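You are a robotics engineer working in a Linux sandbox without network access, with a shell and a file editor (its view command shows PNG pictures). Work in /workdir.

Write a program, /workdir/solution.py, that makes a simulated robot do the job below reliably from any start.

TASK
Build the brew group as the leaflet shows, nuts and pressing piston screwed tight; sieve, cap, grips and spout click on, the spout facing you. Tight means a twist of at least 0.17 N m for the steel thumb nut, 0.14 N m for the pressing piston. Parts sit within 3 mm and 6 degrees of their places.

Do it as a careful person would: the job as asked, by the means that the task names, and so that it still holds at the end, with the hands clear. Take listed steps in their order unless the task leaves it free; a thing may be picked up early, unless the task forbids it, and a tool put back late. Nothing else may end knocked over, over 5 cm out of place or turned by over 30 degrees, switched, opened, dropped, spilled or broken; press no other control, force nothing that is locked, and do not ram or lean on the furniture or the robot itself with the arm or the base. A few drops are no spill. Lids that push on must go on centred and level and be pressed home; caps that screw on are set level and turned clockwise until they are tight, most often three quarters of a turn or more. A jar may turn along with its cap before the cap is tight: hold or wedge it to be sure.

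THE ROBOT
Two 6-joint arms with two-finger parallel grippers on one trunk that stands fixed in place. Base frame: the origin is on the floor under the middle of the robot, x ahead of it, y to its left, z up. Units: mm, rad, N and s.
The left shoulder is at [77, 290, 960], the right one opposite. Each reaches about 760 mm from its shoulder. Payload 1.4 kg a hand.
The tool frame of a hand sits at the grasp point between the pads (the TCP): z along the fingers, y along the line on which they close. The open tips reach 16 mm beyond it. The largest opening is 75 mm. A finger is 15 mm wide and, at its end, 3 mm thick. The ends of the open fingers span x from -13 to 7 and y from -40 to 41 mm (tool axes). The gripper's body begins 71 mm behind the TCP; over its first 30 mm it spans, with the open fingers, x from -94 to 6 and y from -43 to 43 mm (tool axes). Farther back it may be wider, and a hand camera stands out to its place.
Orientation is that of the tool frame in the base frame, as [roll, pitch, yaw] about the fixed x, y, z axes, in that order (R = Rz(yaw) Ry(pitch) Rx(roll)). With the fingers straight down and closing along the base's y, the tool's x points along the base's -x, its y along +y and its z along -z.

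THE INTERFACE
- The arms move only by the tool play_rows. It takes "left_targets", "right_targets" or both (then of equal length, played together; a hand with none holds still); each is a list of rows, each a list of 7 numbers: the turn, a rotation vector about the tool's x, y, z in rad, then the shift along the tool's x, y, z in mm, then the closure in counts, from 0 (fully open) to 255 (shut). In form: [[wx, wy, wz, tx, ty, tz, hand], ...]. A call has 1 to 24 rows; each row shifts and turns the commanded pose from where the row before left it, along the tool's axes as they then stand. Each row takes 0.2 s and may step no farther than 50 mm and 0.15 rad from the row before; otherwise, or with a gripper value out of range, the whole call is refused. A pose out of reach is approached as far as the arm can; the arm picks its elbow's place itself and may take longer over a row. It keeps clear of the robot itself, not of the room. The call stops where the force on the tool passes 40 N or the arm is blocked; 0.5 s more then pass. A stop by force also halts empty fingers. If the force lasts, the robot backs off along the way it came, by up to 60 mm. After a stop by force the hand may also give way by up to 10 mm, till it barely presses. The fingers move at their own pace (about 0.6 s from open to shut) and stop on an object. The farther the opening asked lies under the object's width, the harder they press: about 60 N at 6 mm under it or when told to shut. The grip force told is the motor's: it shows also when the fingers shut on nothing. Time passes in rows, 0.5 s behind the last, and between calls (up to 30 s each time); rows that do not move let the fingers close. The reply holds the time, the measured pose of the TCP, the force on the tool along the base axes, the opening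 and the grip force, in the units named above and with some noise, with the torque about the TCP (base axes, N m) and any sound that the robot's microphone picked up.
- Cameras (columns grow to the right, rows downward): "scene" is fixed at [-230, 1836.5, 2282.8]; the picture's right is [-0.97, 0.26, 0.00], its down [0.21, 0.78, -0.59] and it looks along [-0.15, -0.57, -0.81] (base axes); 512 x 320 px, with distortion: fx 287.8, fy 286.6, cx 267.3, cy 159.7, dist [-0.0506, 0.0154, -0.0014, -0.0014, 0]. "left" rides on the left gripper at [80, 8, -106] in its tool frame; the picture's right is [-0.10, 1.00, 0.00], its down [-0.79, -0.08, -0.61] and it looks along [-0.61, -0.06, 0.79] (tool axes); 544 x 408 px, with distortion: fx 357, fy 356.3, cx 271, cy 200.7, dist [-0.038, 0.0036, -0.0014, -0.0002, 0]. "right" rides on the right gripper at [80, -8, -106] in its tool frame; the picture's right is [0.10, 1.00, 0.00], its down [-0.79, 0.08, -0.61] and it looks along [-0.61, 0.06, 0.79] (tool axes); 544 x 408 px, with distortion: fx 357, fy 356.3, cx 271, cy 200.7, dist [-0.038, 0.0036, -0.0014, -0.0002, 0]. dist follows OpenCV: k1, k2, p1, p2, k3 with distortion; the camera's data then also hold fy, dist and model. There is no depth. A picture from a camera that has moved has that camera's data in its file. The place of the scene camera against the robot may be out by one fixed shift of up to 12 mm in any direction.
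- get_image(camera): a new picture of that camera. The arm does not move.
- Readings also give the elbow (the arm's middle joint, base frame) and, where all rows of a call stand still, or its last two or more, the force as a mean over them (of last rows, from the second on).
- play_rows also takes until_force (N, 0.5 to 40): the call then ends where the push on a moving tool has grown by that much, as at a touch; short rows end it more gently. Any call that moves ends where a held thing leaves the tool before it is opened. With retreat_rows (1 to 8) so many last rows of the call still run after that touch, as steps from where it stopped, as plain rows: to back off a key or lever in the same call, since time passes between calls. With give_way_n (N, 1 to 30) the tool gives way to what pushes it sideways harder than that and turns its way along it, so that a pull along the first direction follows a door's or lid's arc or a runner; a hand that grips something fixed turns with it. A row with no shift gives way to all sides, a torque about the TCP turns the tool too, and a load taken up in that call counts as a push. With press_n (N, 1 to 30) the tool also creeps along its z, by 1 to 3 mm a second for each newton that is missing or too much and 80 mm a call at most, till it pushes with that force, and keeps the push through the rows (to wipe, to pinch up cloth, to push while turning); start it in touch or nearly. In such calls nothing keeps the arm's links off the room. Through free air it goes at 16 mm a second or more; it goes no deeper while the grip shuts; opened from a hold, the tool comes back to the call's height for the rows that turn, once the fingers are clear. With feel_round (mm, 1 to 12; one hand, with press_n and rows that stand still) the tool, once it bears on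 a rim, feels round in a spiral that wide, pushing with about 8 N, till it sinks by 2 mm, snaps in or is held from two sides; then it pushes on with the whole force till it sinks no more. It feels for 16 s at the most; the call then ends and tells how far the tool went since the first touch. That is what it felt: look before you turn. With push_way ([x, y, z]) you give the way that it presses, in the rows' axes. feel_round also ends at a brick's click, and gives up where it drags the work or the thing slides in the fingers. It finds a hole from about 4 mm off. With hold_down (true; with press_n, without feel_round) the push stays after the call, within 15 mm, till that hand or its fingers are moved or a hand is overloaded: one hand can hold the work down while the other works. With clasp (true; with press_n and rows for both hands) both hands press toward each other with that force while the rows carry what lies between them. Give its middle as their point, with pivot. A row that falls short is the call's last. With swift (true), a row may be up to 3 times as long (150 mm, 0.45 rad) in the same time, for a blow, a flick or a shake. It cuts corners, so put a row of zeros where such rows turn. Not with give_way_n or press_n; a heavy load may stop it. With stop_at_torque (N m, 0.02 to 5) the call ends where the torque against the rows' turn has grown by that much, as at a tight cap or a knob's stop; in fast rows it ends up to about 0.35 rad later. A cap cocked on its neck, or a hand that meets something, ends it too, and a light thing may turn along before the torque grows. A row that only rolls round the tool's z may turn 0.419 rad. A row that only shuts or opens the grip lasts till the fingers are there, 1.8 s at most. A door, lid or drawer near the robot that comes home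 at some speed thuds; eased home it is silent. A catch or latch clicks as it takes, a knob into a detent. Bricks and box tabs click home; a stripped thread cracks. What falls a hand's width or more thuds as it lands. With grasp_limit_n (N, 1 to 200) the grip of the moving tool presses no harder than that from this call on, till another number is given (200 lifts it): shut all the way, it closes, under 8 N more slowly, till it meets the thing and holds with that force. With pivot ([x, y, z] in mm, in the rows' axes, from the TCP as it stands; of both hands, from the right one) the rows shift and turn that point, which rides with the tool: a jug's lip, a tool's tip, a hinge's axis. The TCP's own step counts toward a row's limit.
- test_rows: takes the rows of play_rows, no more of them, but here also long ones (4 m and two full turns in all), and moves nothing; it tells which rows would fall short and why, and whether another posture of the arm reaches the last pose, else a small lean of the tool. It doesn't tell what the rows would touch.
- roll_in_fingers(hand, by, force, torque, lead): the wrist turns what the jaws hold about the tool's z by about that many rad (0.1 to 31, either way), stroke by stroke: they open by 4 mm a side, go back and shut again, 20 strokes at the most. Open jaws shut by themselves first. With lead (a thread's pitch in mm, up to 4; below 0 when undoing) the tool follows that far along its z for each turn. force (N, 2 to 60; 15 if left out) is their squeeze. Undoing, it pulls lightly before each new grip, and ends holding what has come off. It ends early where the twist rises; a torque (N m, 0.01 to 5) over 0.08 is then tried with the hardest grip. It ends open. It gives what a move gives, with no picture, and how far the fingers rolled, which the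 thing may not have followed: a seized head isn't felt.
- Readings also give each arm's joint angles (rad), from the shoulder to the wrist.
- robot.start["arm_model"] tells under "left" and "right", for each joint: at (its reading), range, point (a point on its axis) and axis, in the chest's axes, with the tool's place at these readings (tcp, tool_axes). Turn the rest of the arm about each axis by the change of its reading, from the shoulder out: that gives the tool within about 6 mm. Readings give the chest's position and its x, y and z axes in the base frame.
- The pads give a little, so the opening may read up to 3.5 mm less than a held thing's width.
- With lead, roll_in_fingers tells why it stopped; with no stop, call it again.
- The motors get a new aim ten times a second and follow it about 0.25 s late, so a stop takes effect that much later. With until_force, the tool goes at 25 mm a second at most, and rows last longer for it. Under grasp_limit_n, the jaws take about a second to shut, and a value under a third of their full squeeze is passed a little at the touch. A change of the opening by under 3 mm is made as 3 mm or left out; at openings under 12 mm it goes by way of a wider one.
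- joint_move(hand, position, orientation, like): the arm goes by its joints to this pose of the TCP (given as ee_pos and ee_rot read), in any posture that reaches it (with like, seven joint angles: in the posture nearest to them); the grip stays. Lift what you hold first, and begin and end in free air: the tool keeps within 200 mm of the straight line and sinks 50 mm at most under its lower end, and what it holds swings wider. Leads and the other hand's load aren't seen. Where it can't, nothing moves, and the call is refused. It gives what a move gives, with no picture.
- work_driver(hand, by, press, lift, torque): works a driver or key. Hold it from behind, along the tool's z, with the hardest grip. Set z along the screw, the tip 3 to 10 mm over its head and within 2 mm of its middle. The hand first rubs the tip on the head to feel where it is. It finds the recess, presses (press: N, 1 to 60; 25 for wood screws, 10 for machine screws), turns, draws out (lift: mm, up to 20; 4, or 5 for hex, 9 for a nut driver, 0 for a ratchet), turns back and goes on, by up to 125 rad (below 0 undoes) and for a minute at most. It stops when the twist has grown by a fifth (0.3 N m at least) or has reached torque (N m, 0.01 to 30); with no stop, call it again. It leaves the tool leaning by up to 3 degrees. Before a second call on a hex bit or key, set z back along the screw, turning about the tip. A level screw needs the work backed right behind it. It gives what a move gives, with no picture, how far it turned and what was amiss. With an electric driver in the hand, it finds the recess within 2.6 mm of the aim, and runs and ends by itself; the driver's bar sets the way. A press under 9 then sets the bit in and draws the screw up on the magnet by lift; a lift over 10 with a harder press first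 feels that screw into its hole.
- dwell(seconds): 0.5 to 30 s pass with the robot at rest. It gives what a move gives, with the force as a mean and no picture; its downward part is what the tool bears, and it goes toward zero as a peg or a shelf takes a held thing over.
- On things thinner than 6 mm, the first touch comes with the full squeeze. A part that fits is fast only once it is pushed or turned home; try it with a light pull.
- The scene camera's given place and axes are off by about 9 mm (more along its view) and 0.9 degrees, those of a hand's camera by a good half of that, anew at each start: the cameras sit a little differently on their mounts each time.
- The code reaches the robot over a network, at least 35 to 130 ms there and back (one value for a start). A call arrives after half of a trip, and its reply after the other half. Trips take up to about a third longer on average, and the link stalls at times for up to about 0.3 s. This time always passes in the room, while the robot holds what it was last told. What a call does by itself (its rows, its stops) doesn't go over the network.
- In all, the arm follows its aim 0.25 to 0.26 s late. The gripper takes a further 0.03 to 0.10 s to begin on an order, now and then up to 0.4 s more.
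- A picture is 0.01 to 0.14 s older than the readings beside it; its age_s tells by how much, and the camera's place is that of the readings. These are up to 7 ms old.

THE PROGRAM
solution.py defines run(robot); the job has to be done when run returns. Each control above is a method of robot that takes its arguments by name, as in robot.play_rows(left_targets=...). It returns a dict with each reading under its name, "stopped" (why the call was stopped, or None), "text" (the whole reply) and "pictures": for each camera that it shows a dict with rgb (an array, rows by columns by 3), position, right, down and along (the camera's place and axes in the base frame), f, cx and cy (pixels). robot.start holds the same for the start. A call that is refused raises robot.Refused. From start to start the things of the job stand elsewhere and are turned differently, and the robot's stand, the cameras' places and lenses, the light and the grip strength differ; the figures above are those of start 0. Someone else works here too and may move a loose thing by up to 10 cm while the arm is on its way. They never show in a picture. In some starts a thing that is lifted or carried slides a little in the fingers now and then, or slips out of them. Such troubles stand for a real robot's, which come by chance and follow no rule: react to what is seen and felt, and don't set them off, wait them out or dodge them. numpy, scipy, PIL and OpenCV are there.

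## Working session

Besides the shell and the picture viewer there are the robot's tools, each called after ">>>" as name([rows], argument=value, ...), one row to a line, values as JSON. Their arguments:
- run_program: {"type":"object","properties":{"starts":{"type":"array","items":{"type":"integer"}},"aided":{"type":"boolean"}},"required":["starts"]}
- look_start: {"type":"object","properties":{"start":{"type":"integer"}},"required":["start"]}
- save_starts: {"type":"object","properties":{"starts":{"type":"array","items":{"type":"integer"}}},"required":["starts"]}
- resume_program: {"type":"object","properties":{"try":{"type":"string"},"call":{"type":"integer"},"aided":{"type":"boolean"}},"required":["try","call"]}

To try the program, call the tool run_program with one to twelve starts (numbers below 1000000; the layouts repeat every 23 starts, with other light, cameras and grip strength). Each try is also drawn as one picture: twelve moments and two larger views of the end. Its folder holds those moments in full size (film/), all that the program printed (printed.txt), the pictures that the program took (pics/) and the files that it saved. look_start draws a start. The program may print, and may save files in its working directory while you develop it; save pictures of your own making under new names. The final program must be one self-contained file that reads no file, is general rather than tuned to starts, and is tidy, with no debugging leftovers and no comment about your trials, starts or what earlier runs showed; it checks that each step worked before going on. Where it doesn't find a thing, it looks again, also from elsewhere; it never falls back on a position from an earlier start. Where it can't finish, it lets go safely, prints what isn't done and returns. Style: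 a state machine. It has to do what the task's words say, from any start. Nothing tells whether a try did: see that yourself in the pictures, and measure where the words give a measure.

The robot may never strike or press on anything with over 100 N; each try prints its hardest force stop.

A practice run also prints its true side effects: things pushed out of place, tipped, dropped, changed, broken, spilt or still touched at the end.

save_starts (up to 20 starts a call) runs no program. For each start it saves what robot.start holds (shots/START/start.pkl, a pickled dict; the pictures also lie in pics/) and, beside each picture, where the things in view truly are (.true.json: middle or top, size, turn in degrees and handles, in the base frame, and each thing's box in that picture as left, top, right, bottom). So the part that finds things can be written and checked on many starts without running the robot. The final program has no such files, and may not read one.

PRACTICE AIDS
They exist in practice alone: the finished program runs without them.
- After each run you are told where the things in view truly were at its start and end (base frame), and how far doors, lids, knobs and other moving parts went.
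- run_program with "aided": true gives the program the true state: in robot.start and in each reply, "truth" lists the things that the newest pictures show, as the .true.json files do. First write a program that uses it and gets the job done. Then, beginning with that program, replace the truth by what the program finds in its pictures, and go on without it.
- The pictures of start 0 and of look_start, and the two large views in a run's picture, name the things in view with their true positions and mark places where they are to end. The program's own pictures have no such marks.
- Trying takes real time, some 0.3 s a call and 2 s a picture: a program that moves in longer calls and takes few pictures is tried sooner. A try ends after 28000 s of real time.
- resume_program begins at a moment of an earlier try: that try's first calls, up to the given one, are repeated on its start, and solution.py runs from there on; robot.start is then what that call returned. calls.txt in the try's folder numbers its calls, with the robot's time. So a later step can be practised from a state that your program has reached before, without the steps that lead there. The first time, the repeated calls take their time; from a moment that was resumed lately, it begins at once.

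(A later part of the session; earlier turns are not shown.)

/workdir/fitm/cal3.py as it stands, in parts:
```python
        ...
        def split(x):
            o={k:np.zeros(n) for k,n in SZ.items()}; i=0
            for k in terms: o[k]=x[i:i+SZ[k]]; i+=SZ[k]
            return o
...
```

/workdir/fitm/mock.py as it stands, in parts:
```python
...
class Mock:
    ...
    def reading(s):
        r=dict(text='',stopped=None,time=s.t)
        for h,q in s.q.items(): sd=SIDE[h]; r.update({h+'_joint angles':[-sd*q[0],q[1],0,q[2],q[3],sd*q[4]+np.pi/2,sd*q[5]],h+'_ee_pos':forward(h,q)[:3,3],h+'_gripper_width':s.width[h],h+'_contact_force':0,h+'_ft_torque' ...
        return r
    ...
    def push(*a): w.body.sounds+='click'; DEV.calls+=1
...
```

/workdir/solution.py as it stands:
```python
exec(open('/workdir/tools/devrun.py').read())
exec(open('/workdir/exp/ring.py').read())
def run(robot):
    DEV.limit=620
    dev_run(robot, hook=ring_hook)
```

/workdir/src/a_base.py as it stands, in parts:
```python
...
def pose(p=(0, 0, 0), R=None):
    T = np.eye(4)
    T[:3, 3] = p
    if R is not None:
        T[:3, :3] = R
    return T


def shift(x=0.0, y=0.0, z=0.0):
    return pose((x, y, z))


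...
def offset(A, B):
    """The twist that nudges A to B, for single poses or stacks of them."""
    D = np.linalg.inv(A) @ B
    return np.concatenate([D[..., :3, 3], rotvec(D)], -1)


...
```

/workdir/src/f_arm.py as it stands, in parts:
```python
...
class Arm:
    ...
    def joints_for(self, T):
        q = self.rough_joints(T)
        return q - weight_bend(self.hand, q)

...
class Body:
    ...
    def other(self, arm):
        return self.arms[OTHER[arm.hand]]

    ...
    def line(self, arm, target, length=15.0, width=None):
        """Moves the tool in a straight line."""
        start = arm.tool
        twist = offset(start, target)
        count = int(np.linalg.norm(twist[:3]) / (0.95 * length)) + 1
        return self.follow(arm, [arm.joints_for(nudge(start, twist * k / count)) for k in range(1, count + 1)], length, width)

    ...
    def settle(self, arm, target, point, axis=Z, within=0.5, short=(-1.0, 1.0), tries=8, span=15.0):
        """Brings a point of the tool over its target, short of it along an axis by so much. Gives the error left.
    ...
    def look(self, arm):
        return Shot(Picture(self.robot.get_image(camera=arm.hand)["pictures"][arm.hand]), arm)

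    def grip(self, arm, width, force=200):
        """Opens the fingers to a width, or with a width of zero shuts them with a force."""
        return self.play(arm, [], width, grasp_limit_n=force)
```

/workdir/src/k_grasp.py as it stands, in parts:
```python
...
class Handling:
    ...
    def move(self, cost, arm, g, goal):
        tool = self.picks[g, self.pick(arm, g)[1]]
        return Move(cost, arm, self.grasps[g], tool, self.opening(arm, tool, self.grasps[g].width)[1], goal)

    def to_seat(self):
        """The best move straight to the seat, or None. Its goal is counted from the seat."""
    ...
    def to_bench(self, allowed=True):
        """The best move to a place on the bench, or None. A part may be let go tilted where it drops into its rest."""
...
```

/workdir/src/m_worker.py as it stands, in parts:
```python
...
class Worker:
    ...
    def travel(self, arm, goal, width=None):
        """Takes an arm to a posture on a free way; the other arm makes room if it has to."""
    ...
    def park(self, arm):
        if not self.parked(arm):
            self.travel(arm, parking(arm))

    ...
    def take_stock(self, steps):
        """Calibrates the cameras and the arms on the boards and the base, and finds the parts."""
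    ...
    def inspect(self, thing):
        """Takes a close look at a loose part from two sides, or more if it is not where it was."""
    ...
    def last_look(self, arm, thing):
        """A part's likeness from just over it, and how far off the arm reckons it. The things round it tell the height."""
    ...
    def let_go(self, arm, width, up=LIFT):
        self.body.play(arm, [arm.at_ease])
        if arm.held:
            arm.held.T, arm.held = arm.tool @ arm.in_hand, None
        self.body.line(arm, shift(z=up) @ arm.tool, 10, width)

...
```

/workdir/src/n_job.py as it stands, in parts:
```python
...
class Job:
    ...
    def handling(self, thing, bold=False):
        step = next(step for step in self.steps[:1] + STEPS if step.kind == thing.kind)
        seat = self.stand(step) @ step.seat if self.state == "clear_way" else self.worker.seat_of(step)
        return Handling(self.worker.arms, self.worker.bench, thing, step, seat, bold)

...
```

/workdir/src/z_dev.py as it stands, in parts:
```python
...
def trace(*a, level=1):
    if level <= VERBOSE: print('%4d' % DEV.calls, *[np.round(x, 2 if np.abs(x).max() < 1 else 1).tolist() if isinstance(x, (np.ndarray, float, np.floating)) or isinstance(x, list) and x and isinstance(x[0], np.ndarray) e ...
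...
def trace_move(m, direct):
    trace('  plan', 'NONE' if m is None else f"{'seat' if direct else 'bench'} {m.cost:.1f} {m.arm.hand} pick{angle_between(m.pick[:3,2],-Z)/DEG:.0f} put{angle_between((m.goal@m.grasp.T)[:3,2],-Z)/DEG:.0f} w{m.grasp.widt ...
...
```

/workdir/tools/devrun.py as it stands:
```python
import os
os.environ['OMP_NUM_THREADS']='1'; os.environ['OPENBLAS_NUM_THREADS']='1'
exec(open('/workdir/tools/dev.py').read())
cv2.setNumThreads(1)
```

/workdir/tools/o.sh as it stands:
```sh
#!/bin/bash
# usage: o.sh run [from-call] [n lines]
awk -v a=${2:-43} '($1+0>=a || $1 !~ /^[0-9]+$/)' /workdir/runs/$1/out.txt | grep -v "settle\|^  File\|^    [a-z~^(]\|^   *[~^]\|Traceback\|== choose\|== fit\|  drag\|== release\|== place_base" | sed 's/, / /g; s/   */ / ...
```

View /workdir/pics/a.png

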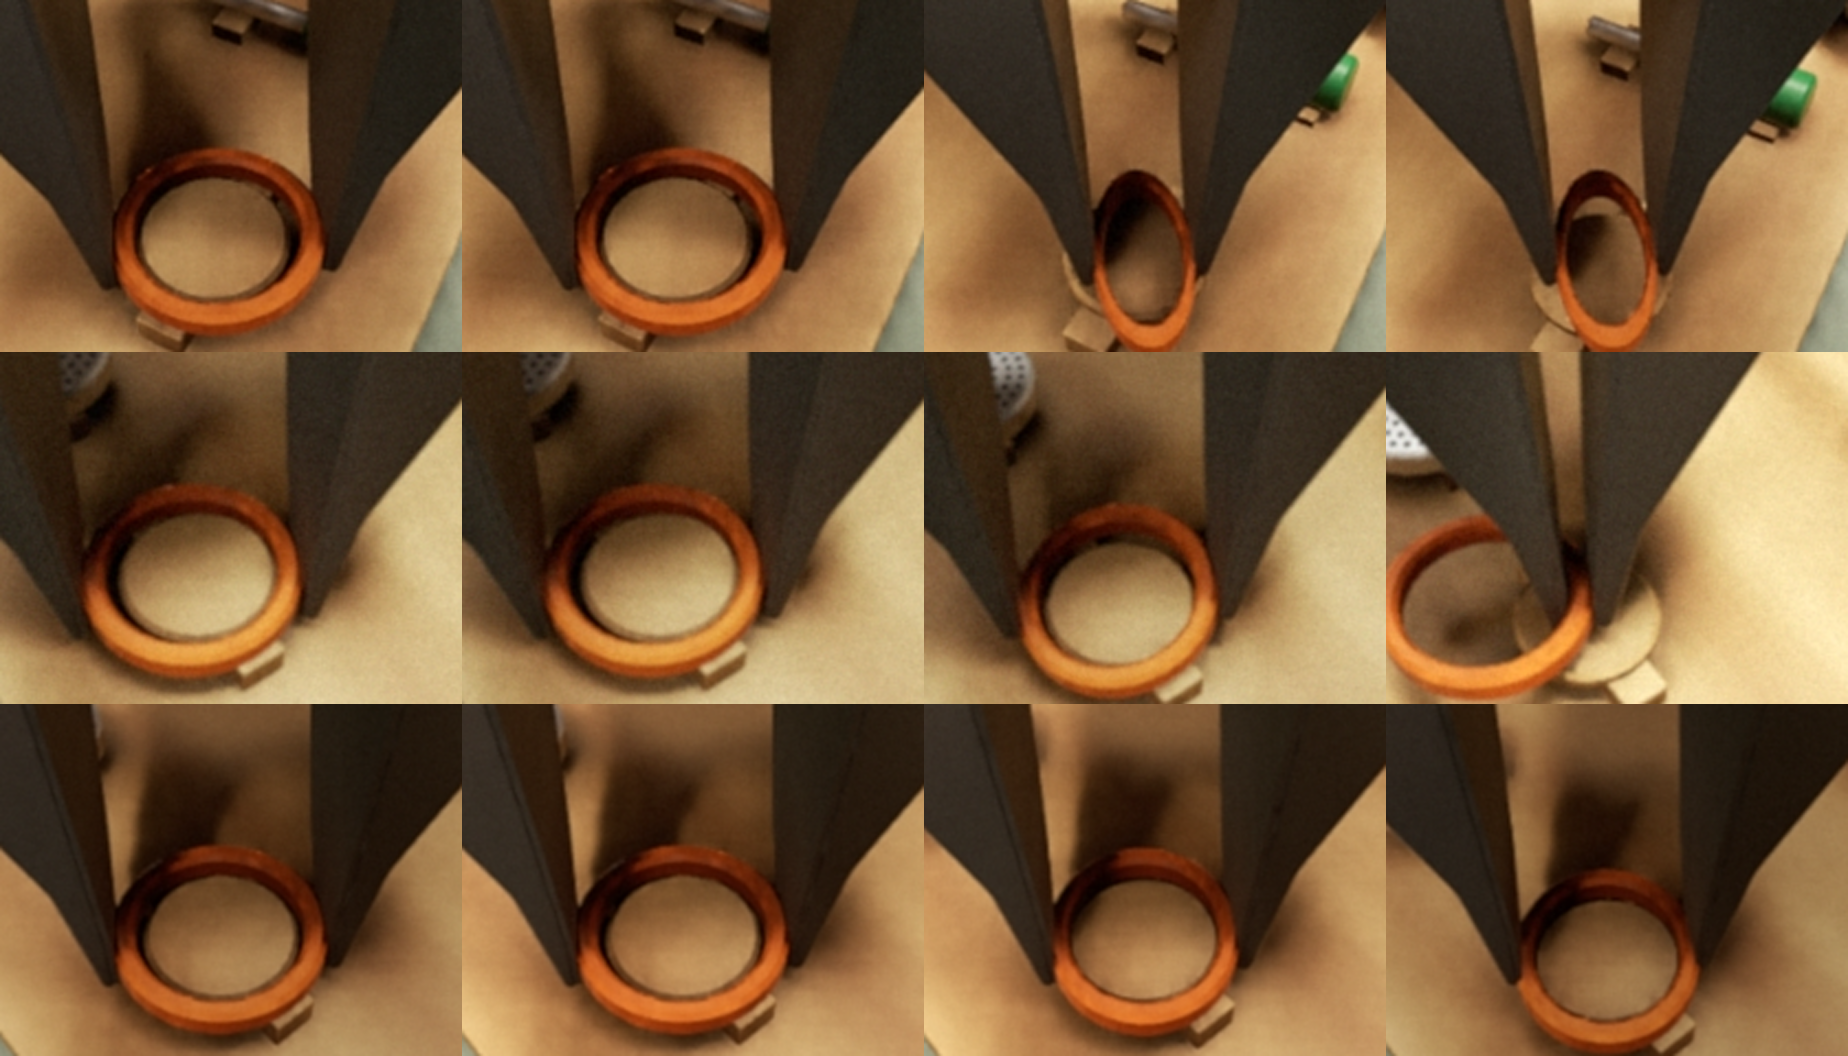

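```bash
cd /workdir; cat > exp/ring.py <<'E'
def ring_hook(job):
    s = int(os.getcwd().split('start')[-1]); w = job.worker; b = w.body; kind = 'piston ring'
    w.close_ups = lambda: []
    w.take_stock(STEPS[:9])
    for mode, v in {4: [('pos', 37.5), ('pos', 35.5), ('wall', 200)], 16: [('pos', 36.5), ('pos', 38), ('wall', 15)], 10: [('wall', 200), ('wall', 8), ('pos', 35)], 5: [('wall', 15), ('wall', 30), ('pos', 37)], 12: [('pos', 35.5), ('pos', 36.5), ('wall', 8)]}[s]:
      try:
        thing = [t for t in w.loose if t.kind == kind][0]
        if not w.inspect(thing): return
        job.state = 'clear_way'; h = job.handling(thing); move = h.to_seat() or h.to_bench(); trace_move(move, True); arm = move.arm
        w.park(b.other(arm)); w.travel(arm, arm.joints_for(shift(z=LIFT) @ move.pick), move.opening)
        score, miss = w.last_look(arm, thing); tool = pose(miss) @ move.pick
        if mode == 'wall': tool = tool @ shift(0, 17.4, -4.0)
        b.line(arm, shift(z=16) @ tool, width=18 if mode == 'wall' else None); b.line(arm, tool, 5)
        e = b.settle(arm, tool, PAD[:3, 3], within=1.0, tries=3)
        if mode == 'wall': b.push(arm, PAD[:3, 3], Z, 3)
        b.grip(arm, 0, v) if mode == 'wall' else b.grip(arm, v)
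        trace(mode, v, e, offset(tool, arm.tool)[:3]); start = arm.tool
        for z in (0, 5, 12, 45):
            if z: b.line(arm, shift(z=z) @ start, 3 if z < 20 else 15)
            shot = b.look(arm); t = [t for t in DEV.truth if KIND.get(t['name'], t['name']) == kind][0]
            trace('   up', (arm.tool - start)[:3, 3], 'w', arm.width, b.reading[arm.hand + '_grasp_force'], t['centre'], t['tilt'])
        if t['centre'][2] > 785: b.line(arm, shift(z=1) @ start, 5); b.settle(arm, shift(z=1) @ start, PAD[:3, 3], within=1.0, tries=2)
        w.let_go(arm, 14 if mode == 'wall' else 55)
      except Trouble as e: trace(e)
E
sed -i 's/DEV.limit=700/DEV.limit=620/' solution.py
```

```text
(no output)
```

>>> run_program(starts=[4,16,10,5,12], aided=true)

```text
start 4: the program ran to its end; ended at 203 s after 110 calls; force stops 0; side effects: none; picture: runs/027_start4/film.png
truly, at the start (base frame, mm): brew group base middle [500.0, 126.0, 810.0], turned 166.0 degrees; ejector piston middle [336.0, 258.0, 770.0], turned 15.0 degrees; locking pin middle [381.0, 345.0, 755.0], turned -92.0 degrees; piston ring middle [373.0, 410.0, 758.0], turned -92.0 degrees; brew cylinder middle [484.0, 310.0, 770.0], turned -78.0 degrees; long spring middle [463.0, 402.0, 777.0], turned -92.0 degrees; side frame middle [567.0, 394.0, 801.0], turned -92.0 degrees; long spring middle [464.0, 462.0, 777.0], turned -92.0 degrees; side frame middle [565.0, 304.0, 801.0], turned -92.0 degrees; head plate middle [583.0, -81.0, 761.0], turned 178.0 degrees; valve plunger middle [406.0, -239.0, 763.0], turned 42.0 degrees; coffee sieve middle [375.0, 480.0, 758.0], turned -92.0 degrees; steel thumb nut middle [481.0, -109.0, 755.0], turned -90.0 degrees;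 steel thumb nut middle [494.0, -170.0, 755.0], turned 0.0 degrees; valve cap middle [432.0, -184.0, 760.0], turned 27.0 degrees; release grip middle [363.0, -199.0, 755.0], turned 11.0 degrees
truly, at the end (base frame, mm): brew group base middle [500.0, 126.0, 810.0], turned 166.0 degrees; ejector piston middle [336.0, 258.0, 770.0], turned 15.0 degrees; locking pin middle [381.0, 345.0, 755.0], turned -92.0 degrees; piston ring middle [371.0, 410.0, 758.0], turned -112.0 degrees; brew cylinder middle [484.0, 310.0, 770.0], turned -78.0 degrees; long spring middle [462.0, 402.0, 777.0], turned -92.0 degrees; side frame middle [567.0, 394.0, 801.0], turned -92.0 degrees; long spring middle [464.0, 462.0, 777.0], turned -92.0 degrees; side frame middle [564.0, 304.0, 801.0], turned -92.0 degrees; head plate middle [583.0, -81.0, 761.0], turned 178.0 degrees; valve plunger middle [406.0, -239.0, 763.0], turned 42.0 degrees; coffee sieve middle [375.0, 480.0, 758.0], turned -92.0 degrees; steel thumb nut middle [481.0, -109.0, 755.0], turned -90.0 degrees; steel thumb nut middle [494.0, -170.0, 755.0], turned 0.0 degrees; pressing piston middle [571.0, -270.0, 778.0], turned -109.0 degrees; valve cap middle [432.0, -184.0, 760.0], turned 27.0 degrees

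start 16: the program ran to its end; ended at 193 s after 108 calls; force stops 0; side effects: none; picture: runs/027_start16/film.png
truly, at the start (base frame, mm): brew group base middle [489.0, -8.0, 810.0], turned -73.0 degrees; ejector piston middle [366.0, 189.0, 770.0], turned -61.0 degrees; locking pin middle [397.0, 236.0, 755.0], turned -88.0 degrees; piston ring middle [385.0, 301.0, 758.0], turned -88.0 degrees; brew cylinder middle [478.0, 203.0, 770.0], turned -88.0 degrees; long spring middle [475.0, 298.0, 777.0], turned -88.0 degrees; side frame middle [580.0, 296.0, 801.0], turned -88.0 degrees; long spring middle [473.0, 358.0, 777.0], turned -88.0 degrees; side frame middle [583.0, 207.0, 801.0], turned -88.0 degrees; head plate middle [649.0, -150.0, 755.0], turned -97.0 degrees; valve plunger middle [394.0, -144.0, 763.0], turned 57.0 degrees; coffee sieve middle [383.0, 370.0, 758.0], turned -88.0 degrees; steel thumb nut middle [532.0, -182.0, 755.0], turned 15.0 degrees; steel thumb nut middle [486.0, -194.0, 755.0], turned -39.0 degrees; pressing piston middle [474.0, -378.0, 778.0], turned -163.0 degrees; valve cap middle [334.0, -209.0, 752.0], turned -6.0 degrees
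truly, at the end (base frame, mm): brew group base middle [489.0, -8.0, 810.0], turned -73.0 degrees; ejector piston middle [365.0, 188.0, 770.0], turned -61.0 degrees; locking pin middle [396.0, 236.0, 755.0], turned -88.0 degrees; piston ring middle [383.0, 300.0, 758.0], turned -92.0 degrees; brew cylinder middle [477.0, 203.0, 770.0], turned -88.0 degrees; long spring middle [474.0, 298.0, 777.0], turned -88.0 degrees; side frame middle [579.0, 297.0, 801.0], turned -88.0 degrees; long spring middle [472.0, 358.0, 777.0], turned -88.0 degrees; side frame middle [582.0, 207.0, 801.0], turned -88.0 degrees; head plate middle [649.0, -150.0, 755.0], turned -97.0 degrees; valve plunger middle [394.0, -144.0, 763.0], turned 57.0 degrees; coffee sieve middle [382.0, 370.0, 758.0], turned -88.0 degrees; steel thumb nut middle [532.0, -182.0, 755.0], turned 15.0 degrees; steel thumb nut middle [486.0, -194.0, 755.0], turned -39.0 degrees; pressing piston middle [474.0, -378.0, 778.0], turned -163.0 degrees; valve cap middle [334.0, -209.0, 752.0], turned -6.0 degrees

start 10: the program ran to its end; ended at 198 s after 113 calls; force stops 0; side effects: none; picture: runs/027_start10/film.png
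truly, at the start (base frame, mm): brew group base middle [585.0, 3.0, 810.0], turned -78.0 degrees; ejector piston middle [391.0, 218.0, 770.0], turned -112.0 degrees; piston ring middle [357.0, 298.0, 758.0], turned -83.0 degrees; brew cylinder middle [459.0, 209.0, 770.0], turned -83.0 degrees; side frame middle [552.0, 311.0, 801.0], turned -83.0 degrees; long spring middle [440.0, 363.0, 777.0], turned -83.0 degrees; side frame middle [563.0, 221.0, 801.0], turned -83.0 degrees; head plate middle [601.0, -230.0, 763.0], turned 90.0 degrees; coffee sieve middle [349.0, 367.0, 758.0], turned -83.0 degrees; steel thumb nut middle [479.0, -224.0, 755.0], turned 33.0 degrees; steel thumb nut middle [531.0, -225.0, 755.0], turned -4.0 degrees; pressing piston middle [525.0, -305.0, 778.0], turned 91.0 degrees; valve cap middle [376.0, -230.0, 760.0], turned 80.0 degrees; coffee spout middle [426.0, -355.0, 757.0], turned 152.0 degrees; release grip middle [532.0, -384.0, 755.0], turned -66.0 degrees; release grip middle [374.0, -286.0, 755.0], turned -20.0 degrees
truly, at the end (base frame, mm): brew group base middle [585.0, 3.0, 810.0], turned -78.0 degrees; ejector piston middle [391.0, 218.0, 770.0], turned -112.0 degrees; piston ring middle [357.0, 297.0, 758.0], turned -86.0 degrees; brew cylinder middle [458.0, 209.0, 770.0], turned -83.0 degrees; long spring middle [447.0, 303.0, 777.0], turned -83.0 degrees; side frame middle [552.0, 311.0, 801.0], turned -83.0 degrees; long spring middle [439.0, 363.0, 777.0], turned -83.0 degrees; side frame middle [562.0, 221.0, 801.0], turned -83.0 degrees; head plate middle [601.0, -230.0, 763.0], turned 90.0 degrees; coffee sieve middle [349.0, 367.0, 758.0], turned -83.0 degrees; steel thumb nut middle [479.0, -224.0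, 755.0], turned 33.0 degrees; steel thumb nut middle [531.0, -225.0, 755.0], turned -4.0 degrees; pressing piston middle [525.0, -305.0, 778.0], turned 91.0 degrees; valve cap middle [376.0, -230.0, 760.0], turned 80.0 degrees; coffee spout middle [426.0, -355.0, 757.0], turned 152.0 degrees; release grip middle [532.0, -384.0, 755.0], turned -66.0 degrees

start 5: the program ran to its end; ended at 196 s after 106 calls; force stops 0; side effects: none; picture: runs/027_start5/film.png
truly, at the start (base frame, mm): brew group base middle [521.0, 151.0, 810.0], turned 50.0 degrees; ejector piston middle [357.0, 306.0, 770.0], turned -29.0 degrees; locking pin middle [319.0, 390.0, 755.0], turned -22.0 degrees; piston ring middle [336.0, 455.0, 758.0], turned -90.0 degrees; brew cylinder middle [426.0, 355.0, 770.0], turned -90.0 degrees; long spring middle [426.0, 450.0, 777.0], turned -90.0 degrees; side frame middle [531.0, 445.0, 801.0], turned -90.0 degrees; side frame middle [531.0, 355.0, 801.0], turned -90.0 degrees; head plate middle [541.0, -90.0, 763.0], turned -90.0 degrees; valve plunger middle [360.0, -64.0, 763.0], turned 105.0 degrees; steel thumb nut middle [436.0, -22.0, 755.0], turned -70.0 degrees; pressing piston middle [422.0, -231.0, 778.0], turned 161.0 degrees; valve cap middle [267.0, -75.0, 750.0], turned -167.0 degrees; coffee spout middle [308.0, -179.0, 757.0], turned 64.0 degrees; release grip middle [305.0, 19.0, 753.0], turned -4.0 degrees; release grip middle [312.0, -144.0, 755.0], turned -88.0 degrees
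truly, at the end (base frame, mm): brew group base middle [521.0, 151.0, 810.0], turned 50.0 degrees; ejector piston middle [357.0, 306.0, 770.0], turned -29.0 degrees; locking pin middle [319.0, 390.0, 755.0], turned -22.0 degrees; piston ring middle [331.0, 455.0, 758.0], turned -90.0 degrees; brew cylinder middle [426.0, 355.0, 770.0], turned -90.0 degrees; long spring middle [426.0, 450.0, 777.0], turned -90.0 degrees; side frame middle [531.0, 445.0, 801.0], turned -90.0 degrees; long spring middle [426.0, 510.0, 777.0], turned -90.0 degrees; side frame middle [531.0, 355.0, 801.0], turned -90.0 degrees; head plate middle [541.0, -90.0, 763.0], turned -90.0 degrees; coffee sieve middle [336.0, 525.0, 758.0], turned -90.0 degrees; steel thumb nut middle [456.0, -117.0, 755.0], turned -108.0 degrees; pressing piston middle [422.0, -231.0, 778.0], turned 161.0 degrees; coffee spout middle [308.0, -179.0, 757.0], turned 64.0 degrees; brew group parts board middle [441.0, 425.0, 755.0], turned -90.0 degrees; trim ring middle [531.0, 690.0, 758.0], turned -90.0 degrees

start 12: the program ran to its end; ended at 194 s after 108 calls; force stops 0; side effects: none; picture: runs/027_start12/film.png
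truly, at the start (base frame, mm): brew group base middle [486.0, -39.0, 810.0], turned -2.0 degrees; ejector piston middle [349.0, 44.0, 762.0], turned -129.0 degrees; locking pin middle [328.0, 263.0, 748.0], turned 71.0 degrees; piston ring middle [396.0, 271.0, 758.0], turned -91.0 degrees; brew cylinder middle [491.0, 150.0, 770.0], turned -152.0 degrees; long spring middle [486.0, 264.0, 777.0], turned -91.0 degrees; side frame middle [591.0, 257.0, 801.0], turned -91.0 degrees; long spring middle [487.0, 324.0, 777.0], turned -91.0 degrees; side frame middle [590.0, 167.0, 801.0], turned -91.0 degrees; head plate middle [591.0, -290.0, 763.0], turned -90.0 degrees; valve plunger middle [736.0, -328.0, 755.0], turned 169.0 degrees; coffee sieve middle [398.0, 341.0, 758.0], turned -91.0 degrees; steel thumb nut middle [480.0, -200.0, 755.0], turned -121.0 degrees; steel thumb nut middle [521.0, -244.0, 755.0], turned 178.0 degrees; pressing piston middle [518.0, -364.0, 778.0], turned -9.0 degrees; valve cap middle [410.0, -439.0, 760.0], turned 41.0 degrees
truly, at the end (base frame, mm): brew group base middle [486.0, -39.0, 810.0], turned -2.0 degrees; ejector piston middle [349.0, 44.0, 762.0], turned -129.0 degrees; locking pin middle [327.0, 262.0, 748.0], turned 71.0 degrees; piston ring middle [396.0, 269.0, 758.0], turned -78.0 degrees; brew cylinder middle [491.0, 150.0, 770.0], turned -152.0 degrees; long spring middle [486.0, 264.0, 777.0], turned -91.0 degrees; side frame middle [591.0, 257.0, 801.0], turned -91.0 degrees; long spring middle [487.0, 324.0, 777.0], turned -91.0 degrees; side frame middle [589.0, 167.0, 801.0], turned -91.0 degrees; head plate middle [591.0, -290.0, 763.0], turned -90.0 degrees; coffee sieve middle [397.0, 340.0,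 758.0], turned -91.0 degrees; steel thumb nut middle [480.0, -200.0, 755.0], turned -121.0 degrees; steel thumb nut middle [521.0, -244.0, 755.0], turned 178.0 degrees; pressing piston middle [518.0, -364.0, 778.0], turned -9.0 degrees; valve cap middle [410.0, -439.0, 760.0], turned 41.0 degrees; coffee spout middle [448.0, -267.0, 757.0], turned 5.0 degrees
```

```bash
cd /workdir; for s in 4 16 10 5 12; do echo "-- $s"; tools/o.sh 027_start$s 43 | grep -v "plan" | sed 's/found piston ring.*off/found/; s/stopped in.*/lost/' | cut -c1-100; done
```

```text
-- 4
 46 found [0.3 2.4 0.0] true yaw -92.0 tilt 0
 53 pos 37.5 0.4 [-0.23 -0.24 -0.85]
 54 up [0.0 0.0 0.0] w 37.8 4.5 [373.0 410.0 758.0] 1
 55 ! left 120.0 lost
 57 up [-0.7 -0.4 4.8] w 37.0 0.3 [373.0 409.0 758.0] 0
 59 up [-0.3 0.6 11.1] w 37.2 0.7 [373.0 409.0 764.0] 0
 61 up [0.0 0.3 44.4] w 37.2 1.0 [373.0 410.0 797.0] 0
 70 found [0.6 3.0 0.0] true yaw -101.0 tilt 0
 77 pos 35.5 0.71 [0.64 -0.31 -0.39]
 78 up [0.0 0.0 0.0] w 37.8 8.4 [372.0 410.0 758.0] 2
 79 ! left 156.1 lost
 81 up [0.6 0.7 6.4] w 35.3 0.0 [370.0 412.0 758.0] 11
 83 up [-0.8 0.4 11.2] w 35.3 0.0 [370.0 412.0 758.0] 11
 85 up [-0.6 0.0 43.8] w 35.3 0.0 [370.0 412.0 758.0] 11
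 91 found [0.8 2.1 0.9] true yaw -111.0 tilt 11
 100 wall 200 1.2 [-0.4 -2.0 -1.5]
 101 up [0.0 0.0 0.0] w 3.9 49.7 [370.0 411.0 759.0] 10
 103 up [1.3 0.0 5.6] w 3.9 50.4 [372.0 412.0 765.0] 11
 105 up [-0.7 0.7 11.1] w 3.9 49.9 [371.0 411.0 770.0] 10
 107 up [0.3 -0.3 44.3] w 3.9 49.9 [372.0 410.0 804.0] 10
-- 16
 46 found [2.4 1.0 -0.0] true yaw -88.0 tilt 0
 52 pos 36.5 0.04 [-0.33 0.57 -0.12]
 53 up [0.0 0.0 0.0] w 37.4 9.3 [385.0 300.0 758.0] 1
 54 ! left 114.6 lost
 56 up [-0.3 0.3 4.2] w 36.8 4.0 [385.0 300.0 758.0] 0
 57 ! left 116.6 lost
 59 up [0.1 0.1 11.2] w 36.0 0.0 [386.0 300.0 758.0] 0
 61 up [-0.0 0.1 44.1] w 36.0 0.1 [386.0 300.0 758.0] 0
 67 found [2.1 1.1 -0.0] true yaw -84.0 tilt 0
 75 pos 38 0.48 [-0.45 0.51 -0.51]
 76 up [0.0 0.0 0.0] w 38.1 0.0 [385.0 299.0 758.0] 0
 78 up [0.3 0.8 4.9] w 38.1 0.0 [386.0 300.0 758.0] 0
 80 up [-0.8 -0.6 11.2] w 38.1 0.0 [386.0 300.0 758.0] 0
 82 up [-0.5 0.8 45.1] w 38.1 0.0 [386.0 300.0 758.0] 0
 88 found [2.0 1.0 -0.0] true yaw -81.0 tilt 0
 98 wall 15 2.9 [1.6 -1.6 -1.8]
 99 up [0.0 0.0 0.0] w 4.2 17.3 [384.0 301.0 758.0] 2
 101 up [0.8 -0.3 5.2] w 4.2 17.7 [385.0 301.0 764.0] 2
 103 up [-3.6 1.2 11.0] w 4.2 17.1 [381.0 301.0 770.0] 2
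 105 up [-0.6 -0.0 45.3] w 4.2 17.1 [384.0 300.0 804.0] 2
-- 10
 46 found [2.8 1.5 0.0] true yaw -83.0 tilt 0
 56 wall 200 0.87 [-0.2 -0.5 -2.3]
 57 up [0.0 0.0 0.0] w 3.7 55.0 [357.0 298.0 758.0] 1
 59 up [-0.6 0.0 4.9] w 3.7 54.9 [357.0 298.0 764.0] 1
 61 up [-0.3 -0.6 13.2] w 3.7 55.1 [357.0 299.0 772.0] 1
 63 up [-0.7 0.4 43.8] w 3.7 54.5 [357.0 298.0 803.0] 1
 71 found [2.5 2.2 0.0] true yaw -85.0 tilt 0
 81 wall 8 2.0 [0.8 -1.3 -2.1]
 82 up [0.0 0.0 0.0] w 4.4 9.0 [356.0 298.0 758.0] 1
 84 up [-1.6 0.3 4.2] w 4.4 9.2 [355.0 298.0 763.0] 1
 86 up [0.6 -0.9 10.9] w 4.4 9.4 [357.0 298.0 769.0] 1
 88 up [-0.4 0.4 43.9] w 4.4 9.3 [356.0 298.0 802.0] 1
 96 found [2.3 2.2 0.0] true yaw -91.0 tilt 0
 102 pos 35 0.43 [-0.0 0.28 0.13]
 103 up [0.0 0.0 0.0] w 37.0 20.2 [357.0 297.0 758.0] 3
 104 ! left 189.2 lost
 106 up [0.1 0.8 4.0] w 36.9 18.5 [358.0 297.0 759.0] 6
 107 ! left 191.9 lost
 109 up [-1.2 0.7 10.8] w 33.5 0.0 [357.0 297.0 758.0] 0
 111 up [-1.4 -0.2 44.1] w 33.5 0.0 [357.0 297.0 758.0] 0
-- 5
 46 found [1.2 2.7 0.0] true yaw -90.0 tilt 0
 55 wall 15 1.4 [-0.7 -0.3 -2.0]
 56 up [0.0 0.0 0.0] w 4.2 16.2 [335.0 456.0 758.0] 2
 58 up [2.0 1.2 6.2] w 4.2 16.1 [338.0 458.0 765.0] 2
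 60 up [1.1 -0.0 11.6] w 4.2 16.0 [337.0 457.0 770.0] 2
 62 up [-0.9 0.1 44.4] w 4.2 16.0 [335.0 456.0 803.0] 2
 69 found [1.2 2.8 0.0] true yaw -92.0 tilt 0
 78 wall 30 1.8 [-1.4 0.3 -1.8]
 79 up [0.0 0.0 0.0] w 0.0 12.7 [331.0 459.0 762.0] 42
 81 up [0.0 -1.0 4.3] w 0.0 12.7 [333.0 458.0 759.0] 22
 83 up [0.0 1.0 11.2] w 0.0 12.3 [333.0 458.0 759.0] 22
 85 up [-1.1 -0.8 43.5] w 0.0 12.9 [333.0 458.0 759.0] 22
 91 found [0.2 2.3 1.3] true yaw -90.0 tilt 22
 96 pos 37 0.51 [0.12 -0.79 0.96]
 97 up [0.0 0.0 0.0] w 39.2 14.3 [331.0 456.0 758.0] 23
 98 ! left 188.4 lost
 100 up [0.8 0.7 4.3] w 37.2 4.0 [332.0 457.0 761.0] 22
 102 up [-0.5 -1.3 10.9] w 36.5 0.1 [331.0 455.0 758.0] 22
 104 up [-0.3 0.3 44.6] w 36.5 0.0 [331.0 455.0 758.0] 22
-- 12
 46 found [2.7 0.9 0.1] true yaw -91.0 tilt 0
 52 pos 35.5 0.75 [0.52 0.36 0.43]
 53 up [0.0 0.0 0.0] w 37.8 9.5 [396.0 271.0 758.0] 1
 55 up [-1.2 1.0 3.3] w 36.0 14.5 [396.0 270.0 759.0] 5
 56 ! left 117.3 lost
 58 up [-0.4 1.0 4.6] w 37.4 10.8 [396.0 271.0 758.0] 1
 59 ! left 119.6 lost
 61 up [0.5 0.5 37.4] w 35.2 0.1 [397.0 269.0 758.0] 0
 67 found [2.1 1.3 0.0] true yaw -79.0 tilt 0
 73 pos 36.5 0.69 [0.8 -0.58 0.41]
 74 up [0.0 0.0 0.0] w 37.8 8.7 [396.0 269.0 758.0] 2
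 75 ! left 144.5 lost
 77 up [-0.2 1.1 3.9] w 37.0 4.4 [395.0 269.0 758.0] 3
 78 ! left 146.6 lost
 80 up [-0.8 0.5 11.1] w 36.0 0.0 [394.0 269.0 758.0] 0
 82 up [1.2 0.6 45.8] w 36.0 0.1 [394.0 269.0 758.0] 0
 88 found [2.8 1.4 0.1] true yaw -78.0 tilt 0
 98 wall 8 1.8 [0.6 0.2 -2.3]
 99 up [0.0 0.0 0.0] w 4.3 11.0 [395.0 271.0 759.0] 2
 101 up [-0.6 0.0 4.3] w 4.3 11.5 [395.0 271.0 764.0] 1
 103 up [0.5 1.3 11.5] w 4.3 10.8 [396.0 271.0 771.0] 2
 105 up [-1.3 -0.1 44.7] w 4.3 11.1 [394.0 270.0 804.0] 2
```

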